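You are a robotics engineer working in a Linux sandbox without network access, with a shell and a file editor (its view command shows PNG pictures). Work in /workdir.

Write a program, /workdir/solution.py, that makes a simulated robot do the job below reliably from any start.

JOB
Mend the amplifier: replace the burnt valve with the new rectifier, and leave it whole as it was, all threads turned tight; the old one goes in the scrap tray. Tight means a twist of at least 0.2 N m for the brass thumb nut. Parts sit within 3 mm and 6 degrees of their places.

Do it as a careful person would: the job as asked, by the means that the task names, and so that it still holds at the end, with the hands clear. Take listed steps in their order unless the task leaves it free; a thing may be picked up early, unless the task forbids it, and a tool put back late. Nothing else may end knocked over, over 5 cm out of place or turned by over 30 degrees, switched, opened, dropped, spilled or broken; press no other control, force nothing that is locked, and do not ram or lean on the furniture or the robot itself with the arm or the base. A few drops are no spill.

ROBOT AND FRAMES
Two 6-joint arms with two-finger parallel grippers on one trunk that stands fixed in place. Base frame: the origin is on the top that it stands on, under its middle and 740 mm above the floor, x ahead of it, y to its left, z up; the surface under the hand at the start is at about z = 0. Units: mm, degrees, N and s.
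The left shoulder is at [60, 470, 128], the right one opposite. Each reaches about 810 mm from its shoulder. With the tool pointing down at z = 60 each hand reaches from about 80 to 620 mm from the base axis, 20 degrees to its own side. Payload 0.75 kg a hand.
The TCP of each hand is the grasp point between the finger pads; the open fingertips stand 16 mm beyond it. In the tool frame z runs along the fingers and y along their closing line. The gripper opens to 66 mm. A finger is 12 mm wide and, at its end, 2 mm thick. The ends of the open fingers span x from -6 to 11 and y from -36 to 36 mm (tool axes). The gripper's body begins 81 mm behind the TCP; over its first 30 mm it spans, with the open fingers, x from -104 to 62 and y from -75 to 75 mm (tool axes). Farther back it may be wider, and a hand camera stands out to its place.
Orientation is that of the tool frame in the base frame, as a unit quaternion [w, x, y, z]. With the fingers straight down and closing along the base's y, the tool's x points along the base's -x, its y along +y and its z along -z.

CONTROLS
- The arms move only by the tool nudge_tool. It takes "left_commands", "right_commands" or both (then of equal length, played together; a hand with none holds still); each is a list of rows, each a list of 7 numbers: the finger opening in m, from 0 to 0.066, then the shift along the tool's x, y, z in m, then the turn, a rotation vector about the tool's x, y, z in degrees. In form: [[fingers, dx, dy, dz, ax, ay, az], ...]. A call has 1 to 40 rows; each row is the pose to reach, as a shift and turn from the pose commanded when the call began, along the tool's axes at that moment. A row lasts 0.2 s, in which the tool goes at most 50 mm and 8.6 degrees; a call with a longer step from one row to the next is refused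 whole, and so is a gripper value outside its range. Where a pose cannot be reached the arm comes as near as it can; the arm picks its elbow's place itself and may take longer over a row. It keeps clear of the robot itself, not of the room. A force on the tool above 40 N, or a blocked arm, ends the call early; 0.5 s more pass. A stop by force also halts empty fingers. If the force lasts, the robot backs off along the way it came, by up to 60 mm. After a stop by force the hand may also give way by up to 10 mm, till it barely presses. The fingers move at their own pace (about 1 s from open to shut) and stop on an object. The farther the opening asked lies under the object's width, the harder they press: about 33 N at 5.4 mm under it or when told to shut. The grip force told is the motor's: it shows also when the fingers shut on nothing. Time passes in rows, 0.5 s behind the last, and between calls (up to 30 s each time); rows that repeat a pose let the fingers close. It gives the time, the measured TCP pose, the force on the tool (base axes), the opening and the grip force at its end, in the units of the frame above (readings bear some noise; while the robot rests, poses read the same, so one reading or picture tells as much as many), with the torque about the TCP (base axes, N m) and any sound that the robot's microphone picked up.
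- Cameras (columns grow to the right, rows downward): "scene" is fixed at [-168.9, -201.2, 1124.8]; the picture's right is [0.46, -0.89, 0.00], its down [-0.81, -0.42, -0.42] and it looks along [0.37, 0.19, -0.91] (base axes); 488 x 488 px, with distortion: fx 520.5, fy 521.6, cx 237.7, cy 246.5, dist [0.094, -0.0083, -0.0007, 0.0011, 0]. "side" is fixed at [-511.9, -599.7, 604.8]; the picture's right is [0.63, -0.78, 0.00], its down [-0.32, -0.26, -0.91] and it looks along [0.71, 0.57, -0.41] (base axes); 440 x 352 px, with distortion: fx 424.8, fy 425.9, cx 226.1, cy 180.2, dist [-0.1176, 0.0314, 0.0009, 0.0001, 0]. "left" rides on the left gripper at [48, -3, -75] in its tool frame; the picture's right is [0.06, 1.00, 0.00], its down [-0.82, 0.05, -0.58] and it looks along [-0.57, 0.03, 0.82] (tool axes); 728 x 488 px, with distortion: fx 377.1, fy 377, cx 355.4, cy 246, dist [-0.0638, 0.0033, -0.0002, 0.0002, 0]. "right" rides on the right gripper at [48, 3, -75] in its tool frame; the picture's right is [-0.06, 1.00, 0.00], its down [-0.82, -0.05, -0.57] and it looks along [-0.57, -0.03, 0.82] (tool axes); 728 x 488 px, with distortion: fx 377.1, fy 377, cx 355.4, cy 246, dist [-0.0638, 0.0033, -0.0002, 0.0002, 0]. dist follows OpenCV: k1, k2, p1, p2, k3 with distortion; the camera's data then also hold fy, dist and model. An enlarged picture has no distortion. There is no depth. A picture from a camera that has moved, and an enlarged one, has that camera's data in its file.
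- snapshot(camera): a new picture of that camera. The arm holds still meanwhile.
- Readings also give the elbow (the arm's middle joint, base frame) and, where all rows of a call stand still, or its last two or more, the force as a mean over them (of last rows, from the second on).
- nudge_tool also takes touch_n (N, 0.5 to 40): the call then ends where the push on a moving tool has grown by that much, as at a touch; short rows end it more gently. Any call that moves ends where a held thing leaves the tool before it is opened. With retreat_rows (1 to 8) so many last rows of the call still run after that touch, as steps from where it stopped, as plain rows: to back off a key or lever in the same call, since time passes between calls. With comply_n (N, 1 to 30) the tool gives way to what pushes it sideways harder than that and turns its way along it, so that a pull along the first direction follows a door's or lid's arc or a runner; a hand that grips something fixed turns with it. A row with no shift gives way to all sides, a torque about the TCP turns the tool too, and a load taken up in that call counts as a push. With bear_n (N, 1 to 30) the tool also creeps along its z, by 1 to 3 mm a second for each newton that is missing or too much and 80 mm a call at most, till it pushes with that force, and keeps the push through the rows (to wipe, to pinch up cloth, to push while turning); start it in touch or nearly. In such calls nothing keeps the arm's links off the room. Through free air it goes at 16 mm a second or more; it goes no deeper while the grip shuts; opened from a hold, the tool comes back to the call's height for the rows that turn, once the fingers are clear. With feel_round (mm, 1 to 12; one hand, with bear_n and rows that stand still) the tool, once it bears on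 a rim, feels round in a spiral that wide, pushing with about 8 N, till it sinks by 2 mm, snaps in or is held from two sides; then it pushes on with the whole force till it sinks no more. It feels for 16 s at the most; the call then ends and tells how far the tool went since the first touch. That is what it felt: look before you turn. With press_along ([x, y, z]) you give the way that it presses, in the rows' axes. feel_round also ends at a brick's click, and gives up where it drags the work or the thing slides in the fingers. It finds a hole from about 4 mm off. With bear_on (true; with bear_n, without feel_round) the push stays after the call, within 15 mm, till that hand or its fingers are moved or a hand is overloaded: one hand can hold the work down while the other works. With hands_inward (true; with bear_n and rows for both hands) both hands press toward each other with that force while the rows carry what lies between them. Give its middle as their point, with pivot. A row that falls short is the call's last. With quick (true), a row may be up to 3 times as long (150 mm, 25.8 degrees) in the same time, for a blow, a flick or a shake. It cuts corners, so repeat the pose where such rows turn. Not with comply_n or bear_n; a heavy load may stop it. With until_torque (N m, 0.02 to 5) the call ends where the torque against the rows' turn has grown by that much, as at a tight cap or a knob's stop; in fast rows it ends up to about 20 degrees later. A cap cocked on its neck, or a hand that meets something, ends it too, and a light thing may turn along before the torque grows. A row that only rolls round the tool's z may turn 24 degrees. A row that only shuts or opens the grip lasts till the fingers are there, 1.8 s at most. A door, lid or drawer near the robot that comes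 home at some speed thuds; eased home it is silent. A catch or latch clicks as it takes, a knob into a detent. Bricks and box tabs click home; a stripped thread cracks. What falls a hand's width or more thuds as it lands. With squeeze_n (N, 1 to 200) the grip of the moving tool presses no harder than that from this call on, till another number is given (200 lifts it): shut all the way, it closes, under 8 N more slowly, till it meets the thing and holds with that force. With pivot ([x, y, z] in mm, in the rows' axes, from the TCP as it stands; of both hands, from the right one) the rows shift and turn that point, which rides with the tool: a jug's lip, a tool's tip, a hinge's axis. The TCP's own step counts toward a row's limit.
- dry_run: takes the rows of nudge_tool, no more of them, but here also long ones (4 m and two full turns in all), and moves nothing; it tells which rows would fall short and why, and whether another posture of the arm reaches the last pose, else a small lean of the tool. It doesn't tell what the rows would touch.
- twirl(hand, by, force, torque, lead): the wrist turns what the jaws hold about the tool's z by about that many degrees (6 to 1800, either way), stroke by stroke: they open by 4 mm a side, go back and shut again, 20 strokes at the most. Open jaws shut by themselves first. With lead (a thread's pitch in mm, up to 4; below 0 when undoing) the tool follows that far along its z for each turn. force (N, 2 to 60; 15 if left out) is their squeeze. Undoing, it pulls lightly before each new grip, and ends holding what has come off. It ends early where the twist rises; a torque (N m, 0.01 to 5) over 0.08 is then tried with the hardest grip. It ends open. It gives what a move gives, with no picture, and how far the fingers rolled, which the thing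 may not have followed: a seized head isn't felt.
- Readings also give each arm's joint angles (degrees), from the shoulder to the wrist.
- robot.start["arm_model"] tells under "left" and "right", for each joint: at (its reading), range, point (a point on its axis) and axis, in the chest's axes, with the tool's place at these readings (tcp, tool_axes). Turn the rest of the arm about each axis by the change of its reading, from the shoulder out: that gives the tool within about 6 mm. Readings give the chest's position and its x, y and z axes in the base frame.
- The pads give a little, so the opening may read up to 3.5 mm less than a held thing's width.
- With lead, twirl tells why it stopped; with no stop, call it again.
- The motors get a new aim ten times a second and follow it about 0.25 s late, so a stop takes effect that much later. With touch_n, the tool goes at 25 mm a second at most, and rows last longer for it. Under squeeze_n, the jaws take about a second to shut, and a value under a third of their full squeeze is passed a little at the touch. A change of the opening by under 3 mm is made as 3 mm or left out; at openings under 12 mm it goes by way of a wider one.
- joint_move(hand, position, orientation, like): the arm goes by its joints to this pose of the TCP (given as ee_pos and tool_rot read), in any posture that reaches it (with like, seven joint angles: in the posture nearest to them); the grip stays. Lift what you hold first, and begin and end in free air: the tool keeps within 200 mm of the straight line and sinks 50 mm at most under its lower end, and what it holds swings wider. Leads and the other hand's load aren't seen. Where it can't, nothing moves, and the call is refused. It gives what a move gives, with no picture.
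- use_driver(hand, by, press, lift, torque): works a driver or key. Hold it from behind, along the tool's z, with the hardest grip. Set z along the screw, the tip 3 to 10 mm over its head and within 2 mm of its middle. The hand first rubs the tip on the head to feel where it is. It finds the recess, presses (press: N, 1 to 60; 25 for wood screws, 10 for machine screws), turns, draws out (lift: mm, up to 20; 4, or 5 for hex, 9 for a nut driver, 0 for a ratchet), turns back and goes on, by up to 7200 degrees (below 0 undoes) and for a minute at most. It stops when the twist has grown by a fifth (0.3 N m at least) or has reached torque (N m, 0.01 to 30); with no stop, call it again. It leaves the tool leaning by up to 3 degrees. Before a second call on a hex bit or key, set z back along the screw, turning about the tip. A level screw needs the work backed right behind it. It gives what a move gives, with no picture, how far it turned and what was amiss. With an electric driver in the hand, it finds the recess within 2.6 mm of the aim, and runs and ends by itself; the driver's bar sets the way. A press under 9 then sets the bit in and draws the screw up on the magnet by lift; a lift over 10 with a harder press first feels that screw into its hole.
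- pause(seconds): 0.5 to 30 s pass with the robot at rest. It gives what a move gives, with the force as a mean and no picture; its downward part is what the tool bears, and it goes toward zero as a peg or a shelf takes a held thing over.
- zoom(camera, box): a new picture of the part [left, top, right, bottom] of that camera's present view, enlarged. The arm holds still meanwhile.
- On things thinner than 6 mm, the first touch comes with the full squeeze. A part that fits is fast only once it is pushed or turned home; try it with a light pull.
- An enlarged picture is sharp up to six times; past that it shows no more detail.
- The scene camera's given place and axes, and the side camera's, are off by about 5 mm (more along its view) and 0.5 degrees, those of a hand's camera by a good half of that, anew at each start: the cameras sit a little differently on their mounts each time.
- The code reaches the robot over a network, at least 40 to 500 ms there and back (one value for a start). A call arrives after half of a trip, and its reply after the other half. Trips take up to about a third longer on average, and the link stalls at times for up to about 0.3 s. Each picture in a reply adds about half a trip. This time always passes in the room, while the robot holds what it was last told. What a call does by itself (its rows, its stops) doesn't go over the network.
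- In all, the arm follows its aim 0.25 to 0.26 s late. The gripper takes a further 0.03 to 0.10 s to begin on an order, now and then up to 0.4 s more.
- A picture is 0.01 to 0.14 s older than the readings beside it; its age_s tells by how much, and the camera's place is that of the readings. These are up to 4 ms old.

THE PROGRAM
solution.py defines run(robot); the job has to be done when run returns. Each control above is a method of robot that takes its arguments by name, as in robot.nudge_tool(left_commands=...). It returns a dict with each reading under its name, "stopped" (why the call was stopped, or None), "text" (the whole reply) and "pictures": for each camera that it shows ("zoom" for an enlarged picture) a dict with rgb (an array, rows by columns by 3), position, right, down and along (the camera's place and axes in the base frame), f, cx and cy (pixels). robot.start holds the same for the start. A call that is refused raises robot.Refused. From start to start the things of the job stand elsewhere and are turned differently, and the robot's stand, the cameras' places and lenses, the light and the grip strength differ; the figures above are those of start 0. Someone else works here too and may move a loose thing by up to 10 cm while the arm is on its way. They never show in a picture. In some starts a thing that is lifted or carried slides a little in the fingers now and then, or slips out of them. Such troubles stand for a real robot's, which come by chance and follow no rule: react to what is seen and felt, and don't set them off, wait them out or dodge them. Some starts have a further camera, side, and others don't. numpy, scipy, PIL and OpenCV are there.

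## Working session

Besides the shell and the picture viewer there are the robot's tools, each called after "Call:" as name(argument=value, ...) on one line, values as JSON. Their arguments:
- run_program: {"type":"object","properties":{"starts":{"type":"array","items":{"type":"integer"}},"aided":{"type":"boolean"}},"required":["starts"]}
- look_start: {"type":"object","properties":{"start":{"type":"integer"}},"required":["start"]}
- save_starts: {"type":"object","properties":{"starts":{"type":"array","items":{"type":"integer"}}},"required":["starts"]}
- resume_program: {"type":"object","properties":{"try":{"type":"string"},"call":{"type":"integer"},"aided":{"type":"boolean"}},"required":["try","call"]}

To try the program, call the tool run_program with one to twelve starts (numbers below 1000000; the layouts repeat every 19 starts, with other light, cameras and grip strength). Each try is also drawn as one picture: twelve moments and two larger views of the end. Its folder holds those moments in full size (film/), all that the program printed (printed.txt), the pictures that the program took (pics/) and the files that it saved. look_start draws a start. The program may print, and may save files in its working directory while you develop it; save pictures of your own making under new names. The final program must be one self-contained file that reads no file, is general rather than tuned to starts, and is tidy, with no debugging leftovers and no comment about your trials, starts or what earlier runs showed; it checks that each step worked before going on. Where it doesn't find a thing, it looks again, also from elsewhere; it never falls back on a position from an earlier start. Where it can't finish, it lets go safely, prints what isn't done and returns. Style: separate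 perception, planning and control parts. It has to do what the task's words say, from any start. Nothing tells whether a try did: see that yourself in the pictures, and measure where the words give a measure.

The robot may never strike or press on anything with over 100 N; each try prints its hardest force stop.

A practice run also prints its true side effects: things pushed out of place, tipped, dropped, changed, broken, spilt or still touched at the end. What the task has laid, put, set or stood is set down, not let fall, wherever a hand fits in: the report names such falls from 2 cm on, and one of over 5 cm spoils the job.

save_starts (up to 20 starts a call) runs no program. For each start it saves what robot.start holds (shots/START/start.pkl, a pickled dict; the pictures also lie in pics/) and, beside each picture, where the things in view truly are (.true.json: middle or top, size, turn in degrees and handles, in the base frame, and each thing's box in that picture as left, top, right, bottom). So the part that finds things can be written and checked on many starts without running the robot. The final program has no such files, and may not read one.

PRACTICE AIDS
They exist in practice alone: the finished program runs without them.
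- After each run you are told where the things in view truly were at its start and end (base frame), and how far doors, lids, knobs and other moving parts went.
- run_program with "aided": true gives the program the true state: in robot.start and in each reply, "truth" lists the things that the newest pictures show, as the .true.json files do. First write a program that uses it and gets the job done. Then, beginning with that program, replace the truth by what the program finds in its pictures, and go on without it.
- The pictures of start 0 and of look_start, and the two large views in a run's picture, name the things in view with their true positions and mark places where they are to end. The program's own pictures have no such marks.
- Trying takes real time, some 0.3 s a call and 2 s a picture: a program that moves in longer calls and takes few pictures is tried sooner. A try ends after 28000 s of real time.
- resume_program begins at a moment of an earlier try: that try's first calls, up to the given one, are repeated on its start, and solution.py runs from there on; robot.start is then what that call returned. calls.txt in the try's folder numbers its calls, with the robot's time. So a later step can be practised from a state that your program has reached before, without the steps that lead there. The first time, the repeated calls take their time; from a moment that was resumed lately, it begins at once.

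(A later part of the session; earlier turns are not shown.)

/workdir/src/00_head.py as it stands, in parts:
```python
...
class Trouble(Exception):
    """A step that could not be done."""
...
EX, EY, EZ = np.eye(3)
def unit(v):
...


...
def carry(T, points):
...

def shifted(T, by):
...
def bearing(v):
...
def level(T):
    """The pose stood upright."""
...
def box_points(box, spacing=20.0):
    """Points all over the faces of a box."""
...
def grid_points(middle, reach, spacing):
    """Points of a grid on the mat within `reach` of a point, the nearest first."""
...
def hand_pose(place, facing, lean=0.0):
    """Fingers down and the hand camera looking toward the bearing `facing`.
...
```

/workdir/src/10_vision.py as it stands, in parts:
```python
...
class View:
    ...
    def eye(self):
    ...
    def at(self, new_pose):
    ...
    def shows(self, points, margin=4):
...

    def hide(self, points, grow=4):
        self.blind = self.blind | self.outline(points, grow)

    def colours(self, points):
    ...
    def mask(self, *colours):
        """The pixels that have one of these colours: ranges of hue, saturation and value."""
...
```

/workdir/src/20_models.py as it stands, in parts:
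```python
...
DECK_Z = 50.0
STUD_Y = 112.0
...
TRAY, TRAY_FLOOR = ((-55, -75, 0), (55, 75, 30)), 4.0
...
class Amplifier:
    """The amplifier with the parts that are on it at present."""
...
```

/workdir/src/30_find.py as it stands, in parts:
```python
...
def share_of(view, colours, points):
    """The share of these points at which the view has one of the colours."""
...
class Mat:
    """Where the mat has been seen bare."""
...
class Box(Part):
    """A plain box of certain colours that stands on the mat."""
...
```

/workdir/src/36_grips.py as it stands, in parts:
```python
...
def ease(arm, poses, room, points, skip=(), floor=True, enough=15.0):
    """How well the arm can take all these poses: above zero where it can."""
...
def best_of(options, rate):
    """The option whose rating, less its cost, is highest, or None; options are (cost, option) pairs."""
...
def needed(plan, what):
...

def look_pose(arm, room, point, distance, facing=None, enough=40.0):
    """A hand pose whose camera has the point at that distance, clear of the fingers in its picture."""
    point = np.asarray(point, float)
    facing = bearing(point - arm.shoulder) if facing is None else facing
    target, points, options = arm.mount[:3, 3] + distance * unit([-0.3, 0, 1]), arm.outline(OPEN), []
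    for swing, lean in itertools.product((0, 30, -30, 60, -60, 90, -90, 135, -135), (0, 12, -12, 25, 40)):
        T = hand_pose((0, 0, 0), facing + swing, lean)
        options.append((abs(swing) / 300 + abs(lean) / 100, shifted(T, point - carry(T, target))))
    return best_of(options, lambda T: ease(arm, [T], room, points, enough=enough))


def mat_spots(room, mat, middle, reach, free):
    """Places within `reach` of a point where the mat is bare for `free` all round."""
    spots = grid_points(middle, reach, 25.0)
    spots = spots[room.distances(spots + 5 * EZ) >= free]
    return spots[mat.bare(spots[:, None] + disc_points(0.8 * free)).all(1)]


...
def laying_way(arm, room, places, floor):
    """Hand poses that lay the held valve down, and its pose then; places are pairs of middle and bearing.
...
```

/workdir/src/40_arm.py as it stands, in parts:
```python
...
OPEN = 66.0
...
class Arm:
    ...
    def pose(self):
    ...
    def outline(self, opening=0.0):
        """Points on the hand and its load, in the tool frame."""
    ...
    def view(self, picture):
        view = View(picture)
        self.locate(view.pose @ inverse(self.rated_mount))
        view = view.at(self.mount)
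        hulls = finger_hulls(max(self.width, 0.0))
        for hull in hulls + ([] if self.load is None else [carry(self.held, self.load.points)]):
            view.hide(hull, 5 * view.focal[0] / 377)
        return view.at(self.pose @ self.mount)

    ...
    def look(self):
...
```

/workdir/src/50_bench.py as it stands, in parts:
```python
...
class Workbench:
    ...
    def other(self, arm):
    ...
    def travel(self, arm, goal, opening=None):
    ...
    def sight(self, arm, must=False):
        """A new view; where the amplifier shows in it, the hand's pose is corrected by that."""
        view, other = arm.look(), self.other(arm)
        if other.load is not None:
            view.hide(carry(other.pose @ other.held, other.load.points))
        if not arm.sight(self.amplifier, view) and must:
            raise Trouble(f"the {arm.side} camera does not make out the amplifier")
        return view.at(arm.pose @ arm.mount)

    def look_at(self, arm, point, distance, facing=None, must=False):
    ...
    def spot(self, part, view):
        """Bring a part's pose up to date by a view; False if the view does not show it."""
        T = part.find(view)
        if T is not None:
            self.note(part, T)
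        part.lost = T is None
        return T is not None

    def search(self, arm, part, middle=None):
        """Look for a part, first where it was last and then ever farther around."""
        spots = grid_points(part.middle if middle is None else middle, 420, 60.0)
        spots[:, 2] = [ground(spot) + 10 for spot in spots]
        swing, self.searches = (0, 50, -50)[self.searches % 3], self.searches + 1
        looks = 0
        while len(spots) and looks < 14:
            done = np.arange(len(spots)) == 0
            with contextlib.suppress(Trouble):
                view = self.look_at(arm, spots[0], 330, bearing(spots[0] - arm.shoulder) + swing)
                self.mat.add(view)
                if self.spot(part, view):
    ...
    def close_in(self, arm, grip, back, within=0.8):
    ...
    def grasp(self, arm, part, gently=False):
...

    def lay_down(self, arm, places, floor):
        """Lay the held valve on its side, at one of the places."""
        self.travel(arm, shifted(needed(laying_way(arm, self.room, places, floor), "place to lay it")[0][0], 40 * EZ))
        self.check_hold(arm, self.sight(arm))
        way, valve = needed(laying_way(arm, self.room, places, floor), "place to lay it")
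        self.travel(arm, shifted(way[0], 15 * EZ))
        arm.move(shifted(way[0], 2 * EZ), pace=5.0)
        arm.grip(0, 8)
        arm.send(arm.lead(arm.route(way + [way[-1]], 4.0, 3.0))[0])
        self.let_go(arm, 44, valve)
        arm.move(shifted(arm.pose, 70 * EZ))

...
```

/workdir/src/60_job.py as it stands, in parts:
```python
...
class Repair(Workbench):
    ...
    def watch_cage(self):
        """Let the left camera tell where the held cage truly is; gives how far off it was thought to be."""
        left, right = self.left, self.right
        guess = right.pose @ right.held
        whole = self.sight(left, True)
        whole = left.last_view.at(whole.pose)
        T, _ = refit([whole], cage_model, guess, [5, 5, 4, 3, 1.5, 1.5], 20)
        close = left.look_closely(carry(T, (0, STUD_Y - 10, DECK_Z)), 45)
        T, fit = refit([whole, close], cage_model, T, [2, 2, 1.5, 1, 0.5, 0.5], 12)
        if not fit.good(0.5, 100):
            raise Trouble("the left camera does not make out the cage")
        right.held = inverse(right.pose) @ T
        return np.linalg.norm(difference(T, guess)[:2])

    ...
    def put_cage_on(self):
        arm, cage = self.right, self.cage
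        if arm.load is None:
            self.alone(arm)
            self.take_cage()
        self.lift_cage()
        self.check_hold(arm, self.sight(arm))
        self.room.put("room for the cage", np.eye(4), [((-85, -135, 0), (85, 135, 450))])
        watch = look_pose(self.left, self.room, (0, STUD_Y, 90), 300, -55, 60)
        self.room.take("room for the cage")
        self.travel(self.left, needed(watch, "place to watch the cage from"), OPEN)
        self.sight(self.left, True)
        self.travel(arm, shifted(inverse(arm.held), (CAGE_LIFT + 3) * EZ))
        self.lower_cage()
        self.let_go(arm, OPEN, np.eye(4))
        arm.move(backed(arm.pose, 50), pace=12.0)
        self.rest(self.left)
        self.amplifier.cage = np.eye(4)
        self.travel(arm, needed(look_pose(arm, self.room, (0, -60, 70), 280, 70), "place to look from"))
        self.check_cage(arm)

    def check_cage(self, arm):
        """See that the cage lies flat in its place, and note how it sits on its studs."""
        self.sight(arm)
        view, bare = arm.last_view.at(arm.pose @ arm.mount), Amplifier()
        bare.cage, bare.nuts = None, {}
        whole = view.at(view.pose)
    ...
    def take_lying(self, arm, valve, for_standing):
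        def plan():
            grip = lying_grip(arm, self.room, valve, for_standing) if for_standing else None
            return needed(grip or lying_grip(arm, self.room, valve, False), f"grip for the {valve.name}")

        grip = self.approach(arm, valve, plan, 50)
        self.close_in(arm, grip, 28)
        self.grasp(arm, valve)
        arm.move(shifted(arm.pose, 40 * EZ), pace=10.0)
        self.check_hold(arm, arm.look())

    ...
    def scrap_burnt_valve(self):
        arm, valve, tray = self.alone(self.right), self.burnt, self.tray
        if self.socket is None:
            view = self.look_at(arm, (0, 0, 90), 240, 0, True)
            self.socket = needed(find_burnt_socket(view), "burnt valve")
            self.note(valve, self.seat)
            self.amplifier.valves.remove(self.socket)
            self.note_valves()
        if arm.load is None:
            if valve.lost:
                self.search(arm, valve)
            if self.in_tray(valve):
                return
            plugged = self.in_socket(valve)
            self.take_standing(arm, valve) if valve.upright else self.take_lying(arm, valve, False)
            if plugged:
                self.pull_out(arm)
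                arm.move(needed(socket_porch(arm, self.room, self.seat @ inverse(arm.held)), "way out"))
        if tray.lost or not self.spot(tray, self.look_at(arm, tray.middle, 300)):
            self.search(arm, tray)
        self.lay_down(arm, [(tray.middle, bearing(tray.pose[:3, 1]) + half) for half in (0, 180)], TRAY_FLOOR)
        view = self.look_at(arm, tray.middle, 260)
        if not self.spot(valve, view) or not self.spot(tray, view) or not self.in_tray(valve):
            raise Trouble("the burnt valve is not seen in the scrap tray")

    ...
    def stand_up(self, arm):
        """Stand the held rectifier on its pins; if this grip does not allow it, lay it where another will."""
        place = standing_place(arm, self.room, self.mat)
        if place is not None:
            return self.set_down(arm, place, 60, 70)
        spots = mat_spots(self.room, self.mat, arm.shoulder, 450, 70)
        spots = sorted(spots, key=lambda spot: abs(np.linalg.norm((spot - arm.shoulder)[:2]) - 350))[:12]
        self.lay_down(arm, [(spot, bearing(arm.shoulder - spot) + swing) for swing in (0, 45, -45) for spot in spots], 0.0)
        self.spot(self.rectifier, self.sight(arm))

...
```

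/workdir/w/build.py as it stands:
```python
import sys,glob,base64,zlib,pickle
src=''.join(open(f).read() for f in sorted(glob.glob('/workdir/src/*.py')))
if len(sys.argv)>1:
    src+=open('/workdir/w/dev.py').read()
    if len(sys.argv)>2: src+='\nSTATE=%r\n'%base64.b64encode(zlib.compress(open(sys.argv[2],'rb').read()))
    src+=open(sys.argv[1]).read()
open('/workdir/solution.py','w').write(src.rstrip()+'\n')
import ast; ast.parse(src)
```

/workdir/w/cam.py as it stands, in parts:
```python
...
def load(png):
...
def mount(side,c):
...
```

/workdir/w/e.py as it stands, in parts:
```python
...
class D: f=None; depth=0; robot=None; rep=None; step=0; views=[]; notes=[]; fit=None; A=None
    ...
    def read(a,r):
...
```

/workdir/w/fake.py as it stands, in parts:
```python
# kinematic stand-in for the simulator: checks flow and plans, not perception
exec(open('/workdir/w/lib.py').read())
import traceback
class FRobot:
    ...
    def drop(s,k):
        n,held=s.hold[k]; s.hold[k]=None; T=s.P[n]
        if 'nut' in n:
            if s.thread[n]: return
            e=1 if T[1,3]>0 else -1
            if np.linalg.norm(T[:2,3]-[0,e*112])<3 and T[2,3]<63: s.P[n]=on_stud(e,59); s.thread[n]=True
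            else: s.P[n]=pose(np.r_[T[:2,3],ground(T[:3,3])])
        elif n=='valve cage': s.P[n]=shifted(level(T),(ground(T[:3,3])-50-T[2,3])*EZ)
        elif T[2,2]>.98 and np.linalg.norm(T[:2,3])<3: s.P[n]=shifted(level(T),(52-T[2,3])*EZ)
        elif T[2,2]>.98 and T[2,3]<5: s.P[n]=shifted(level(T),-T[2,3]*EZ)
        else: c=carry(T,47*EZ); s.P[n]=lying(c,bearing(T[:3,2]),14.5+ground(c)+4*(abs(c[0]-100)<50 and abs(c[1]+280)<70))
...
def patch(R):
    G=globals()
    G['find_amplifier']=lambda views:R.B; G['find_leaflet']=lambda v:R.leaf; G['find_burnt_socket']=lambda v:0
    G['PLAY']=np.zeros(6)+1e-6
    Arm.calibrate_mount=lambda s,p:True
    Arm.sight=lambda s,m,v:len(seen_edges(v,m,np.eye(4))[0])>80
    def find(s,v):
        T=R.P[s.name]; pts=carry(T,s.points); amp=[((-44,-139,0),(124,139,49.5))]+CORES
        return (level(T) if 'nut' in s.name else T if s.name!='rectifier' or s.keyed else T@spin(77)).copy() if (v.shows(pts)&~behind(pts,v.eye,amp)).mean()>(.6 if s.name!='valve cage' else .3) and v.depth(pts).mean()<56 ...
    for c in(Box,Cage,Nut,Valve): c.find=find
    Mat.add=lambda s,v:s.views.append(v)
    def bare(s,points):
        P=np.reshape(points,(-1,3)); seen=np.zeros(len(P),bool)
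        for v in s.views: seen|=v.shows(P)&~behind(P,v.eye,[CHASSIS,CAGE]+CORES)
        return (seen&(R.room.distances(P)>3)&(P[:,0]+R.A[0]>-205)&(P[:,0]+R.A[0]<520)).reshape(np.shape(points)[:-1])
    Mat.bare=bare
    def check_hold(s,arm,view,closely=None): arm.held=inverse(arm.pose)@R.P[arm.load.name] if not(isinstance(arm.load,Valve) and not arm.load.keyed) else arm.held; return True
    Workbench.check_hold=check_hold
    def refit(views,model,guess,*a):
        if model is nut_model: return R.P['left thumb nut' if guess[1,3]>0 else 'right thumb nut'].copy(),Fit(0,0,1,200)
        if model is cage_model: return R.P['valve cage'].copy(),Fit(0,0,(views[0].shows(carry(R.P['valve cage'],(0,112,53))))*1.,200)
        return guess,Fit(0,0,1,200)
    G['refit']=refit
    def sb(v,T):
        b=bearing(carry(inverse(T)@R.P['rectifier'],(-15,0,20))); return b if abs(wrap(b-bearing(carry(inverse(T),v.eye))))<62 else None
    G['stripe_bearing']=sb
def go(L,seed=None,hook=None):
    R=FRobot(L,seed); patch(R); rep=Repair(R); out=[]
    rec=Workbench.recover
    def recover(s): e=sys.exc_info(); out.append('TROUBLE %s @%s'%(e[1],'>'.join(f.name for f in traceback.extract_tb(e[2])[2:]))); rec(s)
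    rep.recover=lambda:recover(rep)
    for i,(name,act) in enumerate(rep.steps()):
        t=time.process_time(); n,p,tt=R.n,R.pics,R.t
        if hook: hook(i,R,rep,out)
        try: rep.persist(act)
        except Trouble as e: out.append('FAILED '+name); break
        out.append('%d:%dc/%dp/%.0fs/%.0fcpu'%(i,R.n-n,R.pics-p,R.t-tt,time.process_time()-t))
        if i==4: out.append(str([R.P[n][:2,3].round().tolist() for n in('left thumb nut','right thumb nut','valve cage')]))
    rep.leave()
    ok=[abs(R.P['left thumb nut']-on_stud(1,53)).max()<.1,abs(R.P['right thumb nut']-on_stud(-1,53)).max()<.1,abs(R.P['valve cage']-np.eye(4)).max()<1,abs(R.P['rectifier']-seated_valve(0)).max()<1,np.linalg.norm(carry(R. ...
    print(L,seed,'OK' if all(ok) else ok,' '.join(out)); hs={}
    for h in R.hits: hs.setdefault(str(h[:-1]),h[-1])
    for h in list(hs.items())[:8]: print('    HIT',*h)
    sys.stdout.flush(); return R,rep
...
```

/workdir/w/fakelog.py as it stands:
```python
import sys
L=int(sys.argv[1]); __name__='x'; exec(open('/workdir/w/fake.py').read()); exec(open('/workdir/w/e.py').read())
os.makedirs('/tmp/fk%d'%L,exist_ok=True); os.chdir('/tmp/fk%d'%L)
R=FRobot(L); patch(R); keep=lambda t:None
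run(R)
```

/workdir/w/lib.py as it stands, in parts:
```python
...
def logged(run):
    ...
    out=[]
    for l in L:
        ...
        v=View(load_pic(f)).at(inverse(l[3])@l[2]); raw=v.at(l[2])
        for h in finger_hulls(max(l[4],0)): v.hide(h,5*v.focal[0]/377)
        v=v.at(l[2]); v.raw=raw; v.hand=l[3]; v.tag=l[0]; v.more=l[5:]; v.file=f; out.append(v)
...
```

```bash
cd /workdir && python3 - <<'EOF'
p='w/fake.py'; s=open(p).read()
s=s.replace("np.linalg.norm(T[:2,3])<3: s.P[n]=shifted(level(T),(52-T[2,3])*EZ)","np.linalg.norm(T[:2,3])<8: s.P[n]=pose((0,0,52),level(T)[:3,:3])")
s=s.replace("print(L,seed,'OK' if all(ok) else ok,' '.join(out))","print(L,seed,'OK' if all(ok) else np.array(ok)*1,' '.join(dict.fromkeys(out)))").replace("list(hs.items())[:8]","list(hs.items())[:2]")
open(p,'w').write(s)
p='src/60_job.py'; s=open(p).read()
s=s.replace('''        self.close_in(arm, grip, 28)
        self.grasp(arm, valve)
''','''        self.close_in(arm, grip, 28)
        self.grasp(arm, valve)
        valve.keyed = False
''')
open(p,'w').write(s)
EOF
export OMP_NUM_THREADS=1; (python3 w/fakelog.py 1 >/dev/null & python3 w/fakelog.py 7 > /dev/null; wait); awk '/STEP 5/,/STEP 6/' /tmp/fk1/log.txt | grep "look_at\|spot\|search\|travel\|lay_" | cut -c1-150 | head -30; echo;  awk '/STEP 6/,/RECOVER/' /tmp/fk7/log.txt | grep "^.\{10\} *[>=]" | grep -v "travel\|settle\|touch" | cut -c1-200 | head -10
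```

```text
 136     0 >look_at  R (0,0,90) 240 0 True
 136     0  >travel  R T([  3.3 -11.4 245.6] b120.0 z[-6.  10.3 -1. ]) 66.00
 139     0 =look_at -> pic24  
 139     0   >travel  R T([ -0.   0. 174.] b120.0 z[ 0. -0. -1.]) 42
 141     0   =spot  burnt valve pic25 -> True  
 150     0 >look_at  R [ 100. -280.   15.] 300
 150     0  >travel  R T([  82.3 -314.   227.1] b-121.7 z[ 0.  0. -1.]) None
 153     0 =look_at -> pic26  
 153     0 =spot  scrap tray pic26 -> False  
 153     0 >search  R scrap tray
 153     0  >look_at  R [ 100. -280.   10.] 330 58.25
 153     0   >travel  R T([  77.7 -321.4  250.8] b-121.7 z[ 0.  0. -1.]) None
 155     0  =look_at -> pic27  
 155     0  =spot  scrap tray pic27 -> False  
 155     0  >look_at  R [  40. -280.   10.] 330 69.24
 155     0   >travel  R T([  26.  -324.9  250.8] b-110.8 z[ 0.  0. -1.]) None
 157     0  =look_at -> pic28  
 157     0  =spot  scrap tray pic28 -> False  
 157     0  >look_at  R [ 100. -220.   10.] 330 63.48
 157     0   >travel  R T([  81.6 -263.2  250.8] b-116.5 z[ 0.  0. -1.]) None
 159     0  =look_at -> pic29  
 159     0  =spot  scrap tray pic29 -> False  
 159     0  >look_at  R [  40. -340.   10.] 330 63.50
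 159     0   >travel  R T([  21.6 -383.2  250.8] b-116.5 z[ 0.  0. -1.]) None
 161     0  =look_at -> pic30  
 161     0  =spot  scrap tray pic30 -> False  
 161     0  >look_at  R [  40. -220.   10.] 330 73.00
 161     0   >travel  R T([  29.  -265.7  250.8] b-107.0 z[ 0.  0. -1.]) None
 163     0  =look_at -> pic31  
 163     0  =spot  scrap tray pic31 -> False  

 165     0 >rest  R
 166     0 >take_lying  L rectifier True
 166     0  >approach  L rectifier  50
 166     0   =lying_grip L  rectifier True -> (T([ -0.4 345.2  17.9] b-169.0 z[-33.6  -6.5  -0.8]),42)  
 168     0   =spot  rectifier pic29 -> True  
 168     0  =approach -> T([ -0.4 345.2  17.9] b-169.0 z[-33.6  -6.5  -0.8])  
 168     0  >close_in  L T([ -0.4 345.2  17.9] b-169.0 z[-33.6  -6.5  -0.8]) 28
 170     0  >grasp  L rectifier
 173     0  >check_hold  L pic30
 173     0  =check_hold -> True held T([54.1  0.  42.8] b-52.0 z[-46.9  -0.   -0.6]) at T([-68.1 332.   55.9] b-76.7 z[56.2 10.9 -0. ]) 
```

```bash
cd /workdir && python3 - <<'EOF'
p='src/36_grips.py'; s=open(p).read()
a=s.index('def look_pose'); b=s.index('def mat_spots')
s=s[:a]+'''def look_pose(arm, room, point, distance, facing=None, enough=40.0):
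    """A hand pose whose camera has the point at that distance: above the fingers, or beside their load."""
    point, points, options = np.asarray(point, float), arm.outline(OPEN), []
    facing = bearing(point - arm.shoulder) if facing is None else facing
    sights = [(-0.3, 0, 1)] if arm.load is None else [(-0.4, 0.5, 1), (-0.4, -0.5, 1)]
    for sight, swing, lean in itertools.product(sights, (0, 30, -30, 60, -60, 90, -90, 135, -135), (0, 12, -12, 25, 40)):
        T = hand_pose((0, 0, 0), facing + swing, lean)
        T = shifted(T, point - carry(T, arm.mount[:3, 3] + distance * unit(sight)))
        options.append((abs(swing) / 300 + abs(lean) / 100, T))
    return best_of(options, lambda T: ease(arm, [T], room, points, enough=enough))


'''+s[b:]
open(p,'w').write(s)
p='src/30_find.py'; s=open(p).read()
s=s.replace('''            if T is not None:
                return T
        return None


class Cage(Part):''','''            if T is not None:
                return T
        return None

    def stays(self, view):
        """Whether a view, which may show only a part of the box, has its colours where they belong."""
        body = carry(self.pose, box_points((self.points.min(0) - (8, 8, 0), self.points.max(0) + (8, 8, 0))))
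        floor = grid_points((0, 0), 100, 10.0)
        floor = carry(self.pose, floor[(abs(floor) < self.size / 2 - 8).all(1)])
        floor, coloured = floor[view.shows(floor)], view.mask(*self.colours)
        if len(floor) < 10 or (coloured & ~view.outline(body)).sum() > 0.15 * coloured.sum():
            return False
        return share_of(view, self.colours, floor) > 0.7


class Cage(Part):''')
open(p,'w').write(s)
p='src/50_bench.py'; s=open(p).read()
a=s.index('    def lay_down'); b=s.index('        self.travel(arm, shifted(way[0], 15')
s=s[:a]+'''    def lay_down(self, arm, places, tray=None):
        """Lay the held valve on its side, at one of the places: on the mat, or in a tray."""
        def plan():
            return needed(laying_way(arm, self.room, places, 0.0 if tray is None else TRAY_FLOOR), "way to lay it down")

        self.travel(arm, shifted(plan()[0][0], 40 * EZ))
        view = self.sight(arm)
        if tray is not None and not tray.stays(view):
            tray.lost = True
            raise Trouble(f"the {tray.name} has been moved")
        self.check_hold(arm, view)
        way, valve = plan()
'''+s[b:]
open(p,'w').write(s)
p='src/60_job.py'; s=open(p).read()
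s=s.replace("for half in (0, 180)], TRAY_FLOOR)","for half in (0, 180)], tray)")
s=s.replace("for swing in (0, 45, -45) for spot in spots], 0.0)","for swing in (0, 45, -45) for spot in spots])")
s=s.replace("self.look_at(arm, tray.middle, 300)","self.look_at(arm, tray.middle, 340)")
open(p,'w').write(s)
p='w/fake.py'; s=open(p).read()
s=s.replace("    Mat.add=","    Box.stays=lambda s,v:np.linalg.norm(s.pose[:2,3]-R.P[s.name][:2,3])<15\n    Mat.add=")
open(p,'w').write(s)
EOF
export OMP_NUM_THREADS=1; (timeout 560 python3 w/fake.py 0 1 2 3 4 7 > /tmp/f1.txt 2>&1 &  timeout 560 python3 w/fake.py 14 15 10 12 18 > /tmp/f2.txt 2>&1; wait); cat /tmp/f1.txt /tmp/f2.txt | sed 's/^\([0-9]* None [^:]*\):.*\]\] /\1 /' | cut -c1-500
```

```text
0 None [0 0 0 1 1] 0 5:30c/5p/48s/3cpu 6:63c/14p/95s/7cpu TROUBLE the left camera does not make out the cage @lower_cage>watch_cage FAILED put the cage back
1 None [0 0 0 1 1] 0 5:30c/5p/46s/4cpu 6:73c/17p/109s/16cpu TROUBLE the left camera does not make out the cage @lower_cage>watch_cage FAILED put the cage back
2 None [0 0 0 1 1] 0 5:29c/5p/46s/3cpu 6:58c/12p/75s/7cpu TROUBLE the left camera does not make out the cage @lower_cage>watch_cage FAILED put the cage back
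3 None [0 0 0 1 1] 0 5:30c/5p/48s/3cpu 6:64c/14p/95s/7cpu TROUBLE the left camera does not make out the cage @lower_cage>watch_cage FAILED put the cage back
4 None [0 0 0 1 1] 0 5:30c/5p/48s/3cpu 6:63c/14p/91s/8cpu TROUBLE the left camera does not make out the cage @lower_cage>watch_cage FAILED put the cage back
7 None [0 0 0 1 1] 0 5:31c/5p/50s/3cpu 6:61c/14p/88s/7cpu TROUBLE the left camera does not make out the cage @lower_cage>watch_cage FAILED put the cage back
    HIT (171, 'left', 'load', ['plate1']) [ -0. 345.  18.]
    HIT (172, 'left', 'load', ['plate1']) [ -0. 345.  28.]
14 None [0 0 0 1 1] 0 5:29c/5p/46s/3cpu 6:76c/14p/110s/19cpu TROUBLE the left camera does not make out the cage @lower_cage>watch_cage FAILED put the cage back
15 None [0 0 0 1 1] 0 5:31c/5p/50s/4cpu 6:62c/14p/90s/7cpu TROUBLE the left camera does not make out the cage @lower_cage>watch_cage FAILED put the cage back
10 None [0 0 0 1 1] 0 5:30c/5p/46s/4cpu 6:63c/14p/93s/10cpu TROUBLE the left camera does not make out the cage @lower_cage>watch_cage FAILED put the cage back
12 None [0 0 0 1 1] 0 5:30c/5p/46s/3cpu 6:63c/14p/94s/7cpu TROUBLE the left camera does not make out the cage @lower_cage>watch_cage FAILED put the cage back
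18 None [0 0 0 1 1] 0 5:30c/5p/46s/4cpu 6:65c/14p/98s/9cpu TROUBLE the left camera does not make out the cage @lower_cage>watch_cage FAILED put the cage back
```

```bash
cd /workdir && python3 - <<'EOF'
p='src/50_bench.py'; s=open(p).read()
s=s.replace('''        view, other = arm.look(), self.other(arm)
        if other.load is not None:
            view.hide(carry(other.pose @ other.held, other.load.points))
        if not arm.sight(self.amplifier, view) and must:
''','''        view, other = arm.look(), self.other(arm)
        clear = view if other.load is None else view.without(carry(other.pose @ other.held, other.load.points))
        if not arm.sight(self.amplifier, clear) and must:
''')
open(p,'w').write(s)
p='src/10_vision.py'; s=open(p).read()
s=s.replace('''    def hide(self, points, grow=4):
        self.blind = self.blind | self.outline(points, grow)
''','''    def without(self, points, grow=4):
        """The view with the convex hull of these points masked."""
        view = copy.copy(self)
        view.blind = self.blind | self.outline(points, grow)
        return view
''')
open(p,'w').write(s)
p='src/40_arm.py'; s=open(p).read()
s=s.replace("            view.hide(hull, 5 * view.focal[0] / 377)","            view = view.without(hull, 5 * view.focal[0] / 377)")
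open(p,'w').write(s)
p='src/60_job.py'; s=open(p).read()
s=s.replace('''        whole = left.last_view.at(whole.pose)
''','')
s=s.replace('''        self.sight(arm)
        view, bare = arm.last_view.at(arm.pose @ arm.mount), Amplifier()
        bare.cage, bare.nuts = None, {}
        whole = view.at(view.pose)
        view.hide(self.cage.points, 8)
        if not arm.sight(bare, view) or not self.spot(self.cage, whole.at(arm.pose @ arm.mount)):
            self.amplifier.cage = None
            raise Trouble("the cage is not seen in its place")
        ends = [(0, end * STUD_Y, DECK_Z) for end in (-1, 1)]
        if abs(carry(self.cage.pose, ends) - ends).max() > 3.5:
            self.amplifier.cage = None
            raise Trouble''','''        self.travel(arm, needed(look_pose(arm, self.room, (0, -60, 70), 280, 70), "place to look from"))
        view = arm.look()
        seen = arm.sight(self.amplifier, view.without(self.cage.points, 8))
        if not seen or not self.spot(self.cage, view.at(arm.pose @ arm.mount)):
            raise Trouble("the cage is not seen in its place")
        ends = [(0, end * STUD_Y, DECK_Z) for end in (-1, 1)]
        if abs(carry(self.cage.pose, ends) - ends).max() > 3.5:
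            raise Trouble''')
s=s.replace('''        self.amplifier.cage = np.eye(4)
        self.travel(arm, needed(look_pose(arm, self.room, (0, -60, 70), 280, 70), "place to look from"))
        self.check_cage(arm)''','''        self.check_cage(arm)''')
open(p,'w').write(s)
p='w/lib.py'; s=open(p).read()
s=s.replace("v.hide(h,5*v.focal[0]/377)","v=v.without(h,5*v.focal[0]/377)")
open(p,'w').write(s)
EOF
grep -n "\.hide(" src/*.py; export OMP_NUM_THREADS=1; (timeout 560 python3 w/fake.py 0 1 2 7 > /tmp/f1.txt 2>&1 &  timeout 560 python3 w/fake.py 14 15 3 4 > /tmp/f2.txt 2>&1; wait); cat /tmp/f1.txt /tmp/f2.txt | sed 's/^\([0-9]* None [^:]*\):.*\]\] /\1 /' | cut -c1-500
```

```text
0 None OK 0 5:30c/5p/48s/4cpu 6:63c/14p/95s/8cpu 7:40c/10p/52s/4cpu 8:98c/13p/198s/8cpu 9:99c/13p/203s/8cpu
1 None OK 0 5:30c/5p/46s/4cpu 6:73c/17p/109s/18cpu 7:40c/10p/53s/4cpu 8:98c/13p/198s/7cpu 9:99c/13p/203s/8cpu
2 None OK 0 5:29c/5p/46s/2cpu 6:58c/12p/75s/7cpu 7:40c/10p/53s/3cpu 8:98c/13p/198s/6cpu 9:99c/13p/205s/8cpu
7 None OK 0 5:31c/5p/50s/3cpu 6:61c/14p/88s/6cpu 7:40c/10p/51s/3cpu 8:98c/13p/199s/8cpu 9:99c/13p/203s/8cpu
    HIT (171, 'left', 'load', ['plate1']) [ -0. 345.  18.]
    HIT (172, 'left', 'load', ['plate1']) [ -0. 345.  28.]
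14 None OK 0 5:29c/5p/46s/4cpu 6:76c/14p/110s/19cpu 7:40c/10p/53s/3cpu 8:98c/13p/198s/8cpu 9:99c/13p/203s/6cpu
15 None OK 0 5:31c/5p/50s/5cpu 6:62c/14p/90s/8cpu 7:40c/10p/51s/4cpu 8:98c/13p/199s/8cpu 9:99c/13p/203s/7cpu
3 None OK 0 5:30c/5p/48s/3cpu 6:64c/14p/95s/5cpu 7:40c/10p/52s/3cpu 8:98c/13p/199s/6cpu 9:99c/13p/203s/6cpu
4 None OK 0 5:30c/5p/48s/3cpu 6:63c/14p/91s/8cpu 7:41c/10p/54s/4cpu 8:98c/13p/198s/7cpu 9:99c/13p/203s/8cpu
```

```bash
cd /workdir && python3 w/build.py w/e.py
```

```text
(no output)
```

Call:
run_program(starts=[19,20,26,33], aided=true)

```text
start 19: the program ran to its end; ended at 929 s after 369 calls; force stops 0; side effects: none; picture: runs/023_start19/film.png
truly, at the start (base frame, mm): valve cage middle [165.0, -40.0, 103.0], turned -90.0 degrees; output valve middle [165.0, 6.0, 99.0], turned -90.0 degrees; output valve middle [165.0, -86.0, 99.0], turned -90.0 degrees; rectifier middle [88.0, 211.0, 14.0], turned -136.0 degrees; brass thumb nut middle [165.0, 72.0, 60.0], turned -90.0 degrees; brass thumb nut middle [165.0, -152.0, 60.0], turned -90.0 degrees; burnt valve middle [165.0, -40.0, 99.0], turned -90.0 degrees; amp scrap top [265.0, -320.0, 4.0], turned -90.0 degrees; scrap tray middle [265.0, -320.0, 15.0], turned -90.0 degrees; valve socket carton middle [515.0, -500.0, 40.0], turned -94.0 degrees; leaflet middle [402.0, 214.0, 133.0], turned -90.0 degrees; valve stand middle [235.0, 190.0, 9.0], turned -90.0 degrees; amplifier chassis middle [205.0, -40.0, 56.0], turned -90.0 degrees; mixed part carton middle [505.0, 760.0, 50.0], turned -93.0 degrees
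truly, at the end (base frame, mm): valve cage middle [-77.0, -223.0, 53.0], turned -119.0 degrees; output valve middle [165.0, 6.0, 99.0], turned -90.0 degrees; output valve middle [165.0, -86.0, 99.0], turned -90.0 degrees; rectifier middle [58.0, 120.0, 47.0], turned 100.0 degrees; brass thumb nut middle [242.0, 271.0, 7.0], turned -59.0 degrees; brass thumb nut middle [90.0, -226.0, 7.0], turned -52.0 degrees; burnt valve middle [264.0, -306.0, 19.0], turned -178.0 degrees; amp scrap top [261.0, -321.0, 4.0], turned -90.0 degrees; scrap tray middle [261.0, -321.0, 15.0], turned -90.0 degrees; leaflet middle [402.0, 214.0, 133.0], turned -90.0 degrees; valve stand middle [235.0, 190.0, 9.0], turned -90.0 degrees; valve socket carton middle [515.0, -500.0, 40.0], turned -94.0 degrees
262: the fingers have missed the rectifier @put_rectifier_in>take_lying>grasp
298: the rectifier is nowhere to be seen @put_rectifier_in>search
312: the fingers have missed the rectifier @put_rectifier_in>take_lying>grasp
347: the rectifier is nowhere to be seen @put_rectifier_in>search
364: the fingers have missed the rectifier @put_rectifier_in>take_lying>grasp
STOPPED in put the new rectifier in : the fingers have missed the rectifier
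calls 369 pics 73 clock 928.8

start 20: the program ran to its end; ended at 632 s after 158 calls; force stops 0; side effects: amp cage is still touched; picture: runs/023_start20/film.png
truly, at the start (base frame, mm): valve cage middle [115.0, 60.0, 103.0], turned -90.0 degrees; output valve middle [115.0, 106.0, 99.0], turned -90.0 degrees; output valve middle [115.0, 14.0, 99.0], turned -90.0 degrees; rectifier middle [-26.0, 171.0, 14.0], turned 85.0 degrees; brass thumb nut middle [115.0, 172.0, 60.0], turned -90.0 degrees; brass thumb nut middle [115.0, -52.0, 60.0], turned -90.0 degrees; burnt valve middle [115.0, 60.0, 99.0], turned -90.0 degrees; amp scrap top [215.0, -220.0, 4.0], turned -90.0 degrees; amplifier chassis middle [155.0, 60.0, 56.0], turned -90.0 degrees; leaflet middle [367.0, 413.0, 133.0], turned -87.0 degrees; valve stand middle [185.0, 290.0, 9.0], turned -90.0 degrees; scrap tray middle [215.0, -220.0, 15.0], turned -90.0 degrees
truly, at the end (base frame, mm): valve cage middle [230.0, -445.0, 312.0], turned -180.0 degrees; output valve middle [115.0, 106.0, 99.0], turned -90.0 degrees; output valve middle [115.0, 14.0, 99.0], turned -90.0 degrees; rectifier middle [-26.0, 171.0, 14.0], turned 85.0 degrees; brass thumb nut middle [90.0, 270.0, 7.0], turned -15.0 degrees; brass thumb nut middle [64.0, -179.0, 7.0], turned -39.0 degrees; burnt valve middle [115.0, 60.0, 99.0], turned -90.0 degrees; amp scrap top [215.0, -220.0, 4.0], turned -90.0 degrees; leaflet middle [367.0, 413.0, 133.0], turned -87.0 degrees; valve stand middle [185.0, 290.0, 9.0], turned -90.0 degrees; valve socket carton middle [465.0, -400.0, 40.0], turned -94.0 degrees; scrap tray middle [215.0, -220.0, 15.0], turned -90.0 degrees
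139: found no place for the cage @take_cage_off>needed
142: found no place for the cage @take_cage_off>needed
145: found no place for the cage @take_cage_off>needed
148: found no place for the cage @take_cage_off>needed
151: found no place for the cage @take_cage_off>needed
STOPPED in take the cage off : found no place for the cage
calls 158 pics 22 clock 632.2

start 26: the program ran to its end; ended at 728 s after 239 calls; force stops 0; side effects: none; picture: runs/023_start26/film.png
truly, at the start (base frame, mm): valve cage middle [215.0, 60.0, 103.0], turned -90.0 degrees; output valve middle [215.0, 106.0, 99.0], turned -90.0 degrees; output valve middle [215.0, 14.0, 99.0], turned -90.0 degrees; rectifier middle [193.0, 401.0, 14.0], turned 97.0 degrees; brass thumb nut middle [215.0, 172.0, 60.0], turned -90.0 degrees; brass thumb nut middle [215.0, -52.0, 60.0], turned -90.0 degrees; burnt valve middle [215.0, 60.0, 99.0], turned -90.0 degrees; amp scrap top [315.0, -220.0, 4.0], turned -90.0 degrees; amplifier chassis middle [255.0, 60.0, 56.0], turned -90.0 degrees; valve stand middle [285.0, 290.0, 9.0], turned -90.0 degrees; scrap tray middle [315.0, -220.0, 15.0], turned -90.0 degrees; leaflet middle [504.0, 351.0, 133.0], turned -84.0 degrees
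truly, at the end (base frame, mm): valve cage middle [53.0, -227.0, 53.0], turned -30.0 degrees; output valve middle [215.0, 106.0, 99.0], turned -90.0 degrees; output valve middle [215.0, 14.0, 99.0], turned -90.0 degrees; rectifier middle [193.0, 401.0, 14.0], turned 97.0 degrees; brass thumb nut middle [142.0, 248.0, 7.0], turned 68.0 degrees; brass thumb nut middle [142.0, -126.0, 7.0], turned -28.0 degrees; burnt valve middle [201.0, -144.0, 47.0], turned -41.0 degrees; amp scrap top [315.0, -220.0, 4.0], turned -90.0 degrees; valve stand middle [285.0, 290.0, 9.0], turned -90.0 degrees; leaflet middle [504.0, 351.0, 133.0], turned -84.0 degrees; scrap tray middle [315.0, -220.0, 15.0], turned -90.0 degrees
176: the scrap tray has been moved @scrap_burnt_valve>lay_down
188: the scrap tray has been moved @scrap_burnt_valve>lay_down
198: the scrap tray has been moved @scrap_burnt_valve>lay_down
208: the scrap tray has been moved @scrap_burnt_valve>lay_down
218: the scrap tray has been moved @scrap_burnt_valve>lay_down
STOPPED in put the burnt valve in the scrap tray : the scrap tray has been moved
calls 239 pics 38 clock 727.8

start 33: the program ran to its end; ended at 902 s after 331 calls; force stops 0; side effects: none; picture: runs/023_start33/film.png
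truly, at the start (base frame, mm): valve cage middle [115.0, 10.0, 103.0], turned -90.0 degrees; output valve middle [115.0, 56.0, 99.0], turned -90.0 degrees; output valve middle [115.0, -36.0, 99.0], turned -90.0 degrees; rectifier middle [215.0, 190.0, 15.0], turned 95.0 degrees; brass thumb nut middle [115.0, 122.0, 60.0], turned -90.0 degrees; brass thumb nut middle [115.0, -102.0, 60.0], turned -90.0 degrees; burnt valve middle [115.0, 10.0, 99.0], turned -90.0 degrees; amp scrap top [215.0, -270.0, 4.0], turned -90.0 degrees; amplifier chassis middle [155.0, 10.0, 56.0], turned -90.0 degrees; leaflet middle [395.0, 260.0, 133.0], turned -93.0 degrees; scrap tray middle [215.0, -270.0, 15.0], turned -90.0 degrees; valve stand middle [185.0, 240.0, 9.0], turned -90.0 degrees; valve socket carton middle [465.0, -450.0, 40.0], turned -94.0 degrees
truly, at the end (base frame, mm): valve cage middle [266.0, -475.0, 53.0], turned -120.0 degrees; output valve middle [115.0, 56.0, 99.0], turned -90.0 degrees; output valve middle [115.0, -36.0, 99.0], turned -90.0 degrees; rectifier middle [-59.0, 142.0, 47.0], turned 95.0 degrees; brass thumb nut middle [42.0, 198.0, 7.0], turned 22.0 degrees; brass thumb nut middle [64.0, -198.0, 7.0], turned -57.0 degrees; burnt valve middle [216.0, -264.0, 18.0], turned -4.0 degrees; amp scrap top [215.0, -270.0, 4.0], turned -90.0 degrees; leaflet middle [395.0, 260.0, 133.0], turned -93.0 degrees; scrap tray middle [215.0, -270.0, 15.0], turned -90.0 degrees; valve socket carton middle [465.0, -450.0, 40.0], turned -94.0 degrees; valve stand middle [184.0, 242.0, 9.0], turned -89.0 degrees
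262: the rectifier does not stand where it was set down @put_rectifier_in>find_stripe
284: the rectifier does not stand where it was set down @put_rectifier_in>find_stripe
298: the rectifier does not stand where it was set down @put_rectifier_in>find_stripe
312: the rectifier does not stand where it was set down @put_rectifier_in>find_stripe
326: the rectifier does not stand where it was set down @put_rectifier_in>find_stripe
STOPPED in put the new rectifier in : the rectifier does not stand where it was set down
calls 331 pics 63 clock 901.7
```

```bash
cd /workdir && cat > w/lg.sh <<'EOF'
#!/bin/bash
# lg.sh run from to [grep -v pattern]
awk -v a=$2 -v b=$3 '$1>=a && $1<=b' /workdir/runs/$1/log.txt | grep -v "${4:-XXXX}" | sed 's/  */ /g; s/\[ /[/g; s/ \]/]/g' | cut -c1-${W:-190}
EOF
chmod +x w/lg.sh; grep "STEP" runs/023_start19/log.txt; w/lg.sh 023_start19 0 62 ">travel\|pic \|>look_at\|=look_at\|>rest" | head -90
```

```text
   0     0 #### STEP 0 find the amplifier
   2     3 #### STEP 1 look over the bench
  19    42 #### STEP 2 take the left thumb nut off
  91   283 #### STEP 3 take the right thumb nut off
 146   508 #### STEP 4 take the cage off
 174   548 #### STEP 5 put the burnt valve in the scrap tray
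 215   617 #### STEP 6 put the new rectifier in
 0 0 #### STEP 0 find the amplifier
 1 2 . l [229.4 439.9 351.] z [0.3 0.2] f0.2 F [3.6 1. 5.6] Tz -0.08 w 66.0 gf 0.0 
 2 3 . r [227.6 -440.3 350.3] z [0.6 0.1] f-0.1 F [2.7 1.6 3.7] Tz -0.04 w 66.0 gf 0.0 
 2 3 =find_amplifier (pic-1,pic-1) -> T([166.8 -38.7 -0.] b-0.1 z[0. 0. 1.]) cpu10
 2 3 #### STEP 1 look over the bench
 2 3 >calibrate R
 3 16 . r [17.8 -104.7 296.1] z [-0.2 -1.1] f70.0 F [-2.4 -6. -4.9] Tz -0.10 w 66.0 gf 0.1 
 4 16 calibrate_mount R True 1.00/211 moved [-4.4 -1.7 3.7 -0.3 0.1 -0.1]
 5 16 sight R True 0.86/382 moved [-0.7 4.4 0. -1.1 0.7 -4.4]
 5 16 =calibrate -> pic2 
 6 20 . r [45.9 -306. 284.4] z [0. 0.7] f20.2 F [2.5 2.2 3.7] Tz 0.05 w 66.0 gf 0.0 
 7 20 sight R True 0.91/205 moved [4.5 0.6 1.2 0.2 -0.1 0.]
 8 23 . r [-107.6 -259. 286.9] z [0.5 0.1] f94.3 F [0.5 3.4 3.5] Tz -0.04 w 66.0 gf 0.1 
 9 23 sight R True 0.89/331 moved [0. -0.2 -0.1 0. -0.1 0.1]
 9 23 =spot scrap tray pic4 -> False 
 9 23 fits 0.73/61 0.64/52 0.55/51
 9 23 =spot scrap tray pic3 -> True mid [101.4 -280.2 13.6] true [100. -280. 15.] yaw -90.0 tilt 0 
 9 23 fits 0.95/135 0.41/58 0.90/128
 10 28 . r [63.1 -401.1 345.8] z [-1. 0.5] f0.4 F [-3.3 -0.1 -5.1] Tz -0.02 w 66.0 gf 0.0 
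 10 28 >calibrate L
 11 32 . l [13.6 104.4 296.] z [0.3 1.3] f-73.0 F [-1.9 8.6 -6.1] Tz 0.07 w 66.0 gf 0.0 
 12 32 calibrate_mount L True 0.98/208 moved [2.2 -0.9 -1. 0.2 0. 0.]
 13 32 sight L True 0.76/385 moved [2.7 2.3 0.9 -1.5 2.5 -1.6]
 13 32 =calibrate -> pic6 
 14 36 . l [-96.9 196.1 288.4] z [0.2 -0.7] f-89.4 F [0.7 -6.7 3.8] Tz -0.09 w 66.0 gf 0.0 
 15 36 sight L True 0.91/374 moved [-0.8 -0.6 0.1 -0. -0. -0.]
 16 38 . l [-39.1 361.1 291.5] z [-0. -0.6] f-89.8 F [-0.4 -3.5 3.4] Tz 0.09 w 66.0 gf 0.1 
 17 38 sight L True 0.86/427 moved [0.1 -0.1 0.5 0.1 0.2 -0.1]
 18 42 . l [60. 253.9 284.5] z [-0.7 1.2] f-20.2 F [-3. 4.3 -4.5] Tz -0.09 w 66.0 gf 0.0 
 19 42 sight L True 0.82/175 moved [0.1 0.1 0.2 0.1 -0. 0.]
 19 42 =spot stand pic9 -> True mid [71. 230.2 8.1] true [70. 230. 9.] yaw -90.0 tilt 0 
 19 42 fits 0.87/66 0.87/66 0.87/66
 19 42 =spot rectifier pic9 -> False 
 19 42 fits 
 19 42 =spot rectifier pic8 -> True mid [-77.1 249.7 11.8] true [-77. 251. 14.] yaw -136.0 tilt 93 
 19 42 fits 0.72/92 0.64/83 0.76/97 0.34/43
 19 42 =find_leaflet pic9 -> T([143.4 256. -0.] b-0.3 z[26.9 -0.2 0.9]) 
 19 42 #### STEP 2 take the left thumb nut off
 19 42 >unscrew L left thumb nut
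 19 42 >reach_nut L left thumb nut -15.00
 20 48 . l [2. 111.7 115.4] z [0.3 0.] f-89.7 F [-0.2 -1.5 3.4] Tz 0.08 w 43.9 gf 0.0 
 21 48 sight L True 0.92/236 moved [0.9 0.4 -0.4 -0.1 -0. -0.1]
 22 50 . l [1.5 110.4 96.2] z [0.1 0.2] f-105.0 F [0.6 -1.3 3.3] Tz 0.06 w 43.9 gf 0.1 
 22 50 >nut_height L left thumb nut
 23 50 sight L True 0.84/151 moved [-0.2 0.1 0. -0.1 -0. 0.]
 24 50 =nut_height -> 52.28 
 24 50 fits 0.69/50
 25 52 . l [0.9 110.6 94.6] z [0.1 0.1] f-105.2 F [0.7 -4.4 1.8] Tz 0.03 w 36.0 gf 0.0 
 25 52 >close_in L T([0. 112. 73.] b75.0 z[-0. -0. -1.]) 16
 25 52 >settle L T([0. 112. 89.] b75.0 z[-0. -0. -1.]) within=0.80
 26 53 . l [0.4 110.4 88.4] z [-0. 0.] f-105.1 F [0.8 -0.8 3.] Tz -0.05 w 36.0 gf 0.0 
 27 54 . l [-0.3 112.9 86.8] z [-0.2 0.7] f-105.2 F [-0.8 1.8 2.2] Tz -0.03 w 36.0 gf 0.0 
 28 55 . l [-0. 111.5 86.8] z [-0.1 0.3] f-105.2 F [0.5 -2. 2.1] Tz -0.06 w 36.0 gf 0.0 
 28 55 =settle -> 0.47 
 29 56 . l [-0.2 111.8 74.2] z [-0. 0.1] f-105.2 F [0.1 -0.4 3.2] Tz -0.04 w 36.0 gf 0.1 
 29 56 =reach_nut -> 53.00 
 30 68 . l [-0.9 113.9 69.4] z [-0.2 0.4] f-104.1 F [-0.4 -0.3 0.] Tz 0.09 w 31.4 gf 0.0 
 30 68 >settle L T([0. 112. 73.4] b75.0 z[-0. -0. -1.]) within=1.00 twist=2.00
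 31 69 . l [-0.4 113.2 69.8] z [-0. 0.2] f-105.3 F [1.2 -3.4 -3.3] Tz 0.12 w 31.4 gf 0.0 
 32 70 . l [-0. 112.3 72.4] z [-0.1 0.3] f-105.2 F [-0.8 2. -3.] Tz -0.14 w 31.4 gf 0.1 
 32 70 =settle -> 0.34 
 33 81 . l [0. 110.3 74.3] z [0.1 -0.3] f-103.9 F [0.8 -0.6 -2.1] Tz 0.06 w 31.4 gf 0.2 
 34 92 . l [-0.4 110.1 75.7] z [-0. -0.3] f-104.4 F [-1.1 -1.9 -2.5] Tz 0.07 w 31.4 gf 0.0 
 34 92 >settle L T([0. 112. 74.2] b75.0 z[-0. -0. -1.]) within=1.00 twist=2.00
 35 93 . l [-0.6 110.8 75.7] z [-0.1 -0.1] f-104.6 F [0.8 -1.9 -1.5] Tz 0.07 w 31.4 gf 0.0 
 36 94 . l [0.6 112.8 76.] z [0.3 0.4] f-104.8 F [0.4 1.1 -2.1] Tz 0.13 w 31.4 gf 0.1 
 37 95 . l [-0.2 112.4 76.2] z [0. 0.3] f-104.6 F [-0.3 3.5 -2.3] Tz 0.08 w 31.4 gf 0.2 
 37 95 =settle -> 0.46 
 38 106 . l [-0.2 111.1 77.] z [0.1 -0.] f-104.1 F [0.6 -4. -1.2] Tz 0.10 w 31.4 gf 0.0 
 39 118 . l [0.2 110.7 77.6] z [0.1 -0.3] f-104.0 F [-0.2 -2.8 -0.6] Tz 0.06 w 31.4 gf 0.1 
 39 118 >settle L T([0. 112. 75.] b75.0 z[-0. -0. -1.]) within=1.00 twist=2.00
 40 118 . l [0.7 110.1 76.6] z [0.1 -0.6] f-104.5 F [-0.8 -1. 3.1] Tz 0.06 w 31.4 gf 0.1 
 41 120 . l [0.1 112.3 76.] z [-0.1 -0.1] f-104.5 F [0.2 -1.7 1.6] Tz 0.08 w 31.4 gf 0.0 
 41 120 =settle -> 0.34 
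 42 131 . l [2.6 114.3 73.5] z [-0.3 0.4] f-104.1 F [-0.3 -1.3 1.4] Tz 0.08 w 31.4 gf 0.1 
 42 131 >settle L T([0. 112. 75.4] b75.0 z[-0. -0. -1.]) within=1.00 twist=2.00
 43 132 . l [2.8 113.9 73.9] z [0.1 0.5] f-104.8 F [1.1 -0.9 -1.8] Tz 0.06 w 31.4 gf 0.1 
 44 133 . l [-0.2 111.1 75.5] z [0.1 -0.3] f-105.1 F [1.1 -2.3 -2.1] Tz -0.05 w 31.4 gf 0.1 
 44 133 =settle -> 0.87 
 45 145 . l [-1.9 109.6 78.2] z [-0.1 -0.4] f-104.0 F [-0.6 3.8 -2.1] Tz 0.13 w 31.0 gf 0.1 
 45 145 >settle L T([0. 112. 75.8] b75.0 z[-0. -0. -1.]) within=1.00 twist=2.00
 46 146 . l [-1.4 110.3 76.1] z [-0.1 -0.1] f-104.8 F [-1.1 0.3 2.1] Tz 0.09 w 31.0 gf 0.0 
 47 147 . l [-1.7 111.9 74.6] z [-0. 0.3] f-105.4 F [0.8 -4.1 1.3] Tz 0.16 w 31.0 gf 0.1 
 48 148 . l [1. 112.7 74.5] z [0.7 0.5] f-105.7 F [1. -1.3 1.3] Tz -0.07 w 31.0 gf 0.0 
 49 149 . l [0.5 113.1 74.6] z [0.5 0.6] f-105.6 F [0. -0.2 0.8] Tz -0.11 w 31.0 gf 0.0 
 50 150 . l [-0.7 112.1 73.3] z [0.2 0.2] f-105.5 F [0.7 -3.4 1.6] Tz -0.04 w 31.0 gf 0.1 
 50 150 =settle -> 0.73 
 51 161 . l [-1. 113.9 73.1] z [-0.1 0.6] f-104.9 F [-1.5 0.9 -0.3] Tz 0.02 w 31.0 gf 0.0 
 51 161 >settle L T([0. 112. 76.2] b75.0 z[-0. -0. -1.]) within=1.00 twist=2.00
 52 162 . l [-1.2 113. 75.1] z [-0.2 0.4] f-105.2 F [-0.8 0.4 -3.9] Tz 0.07 w 31.0 gf 0.1 
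```

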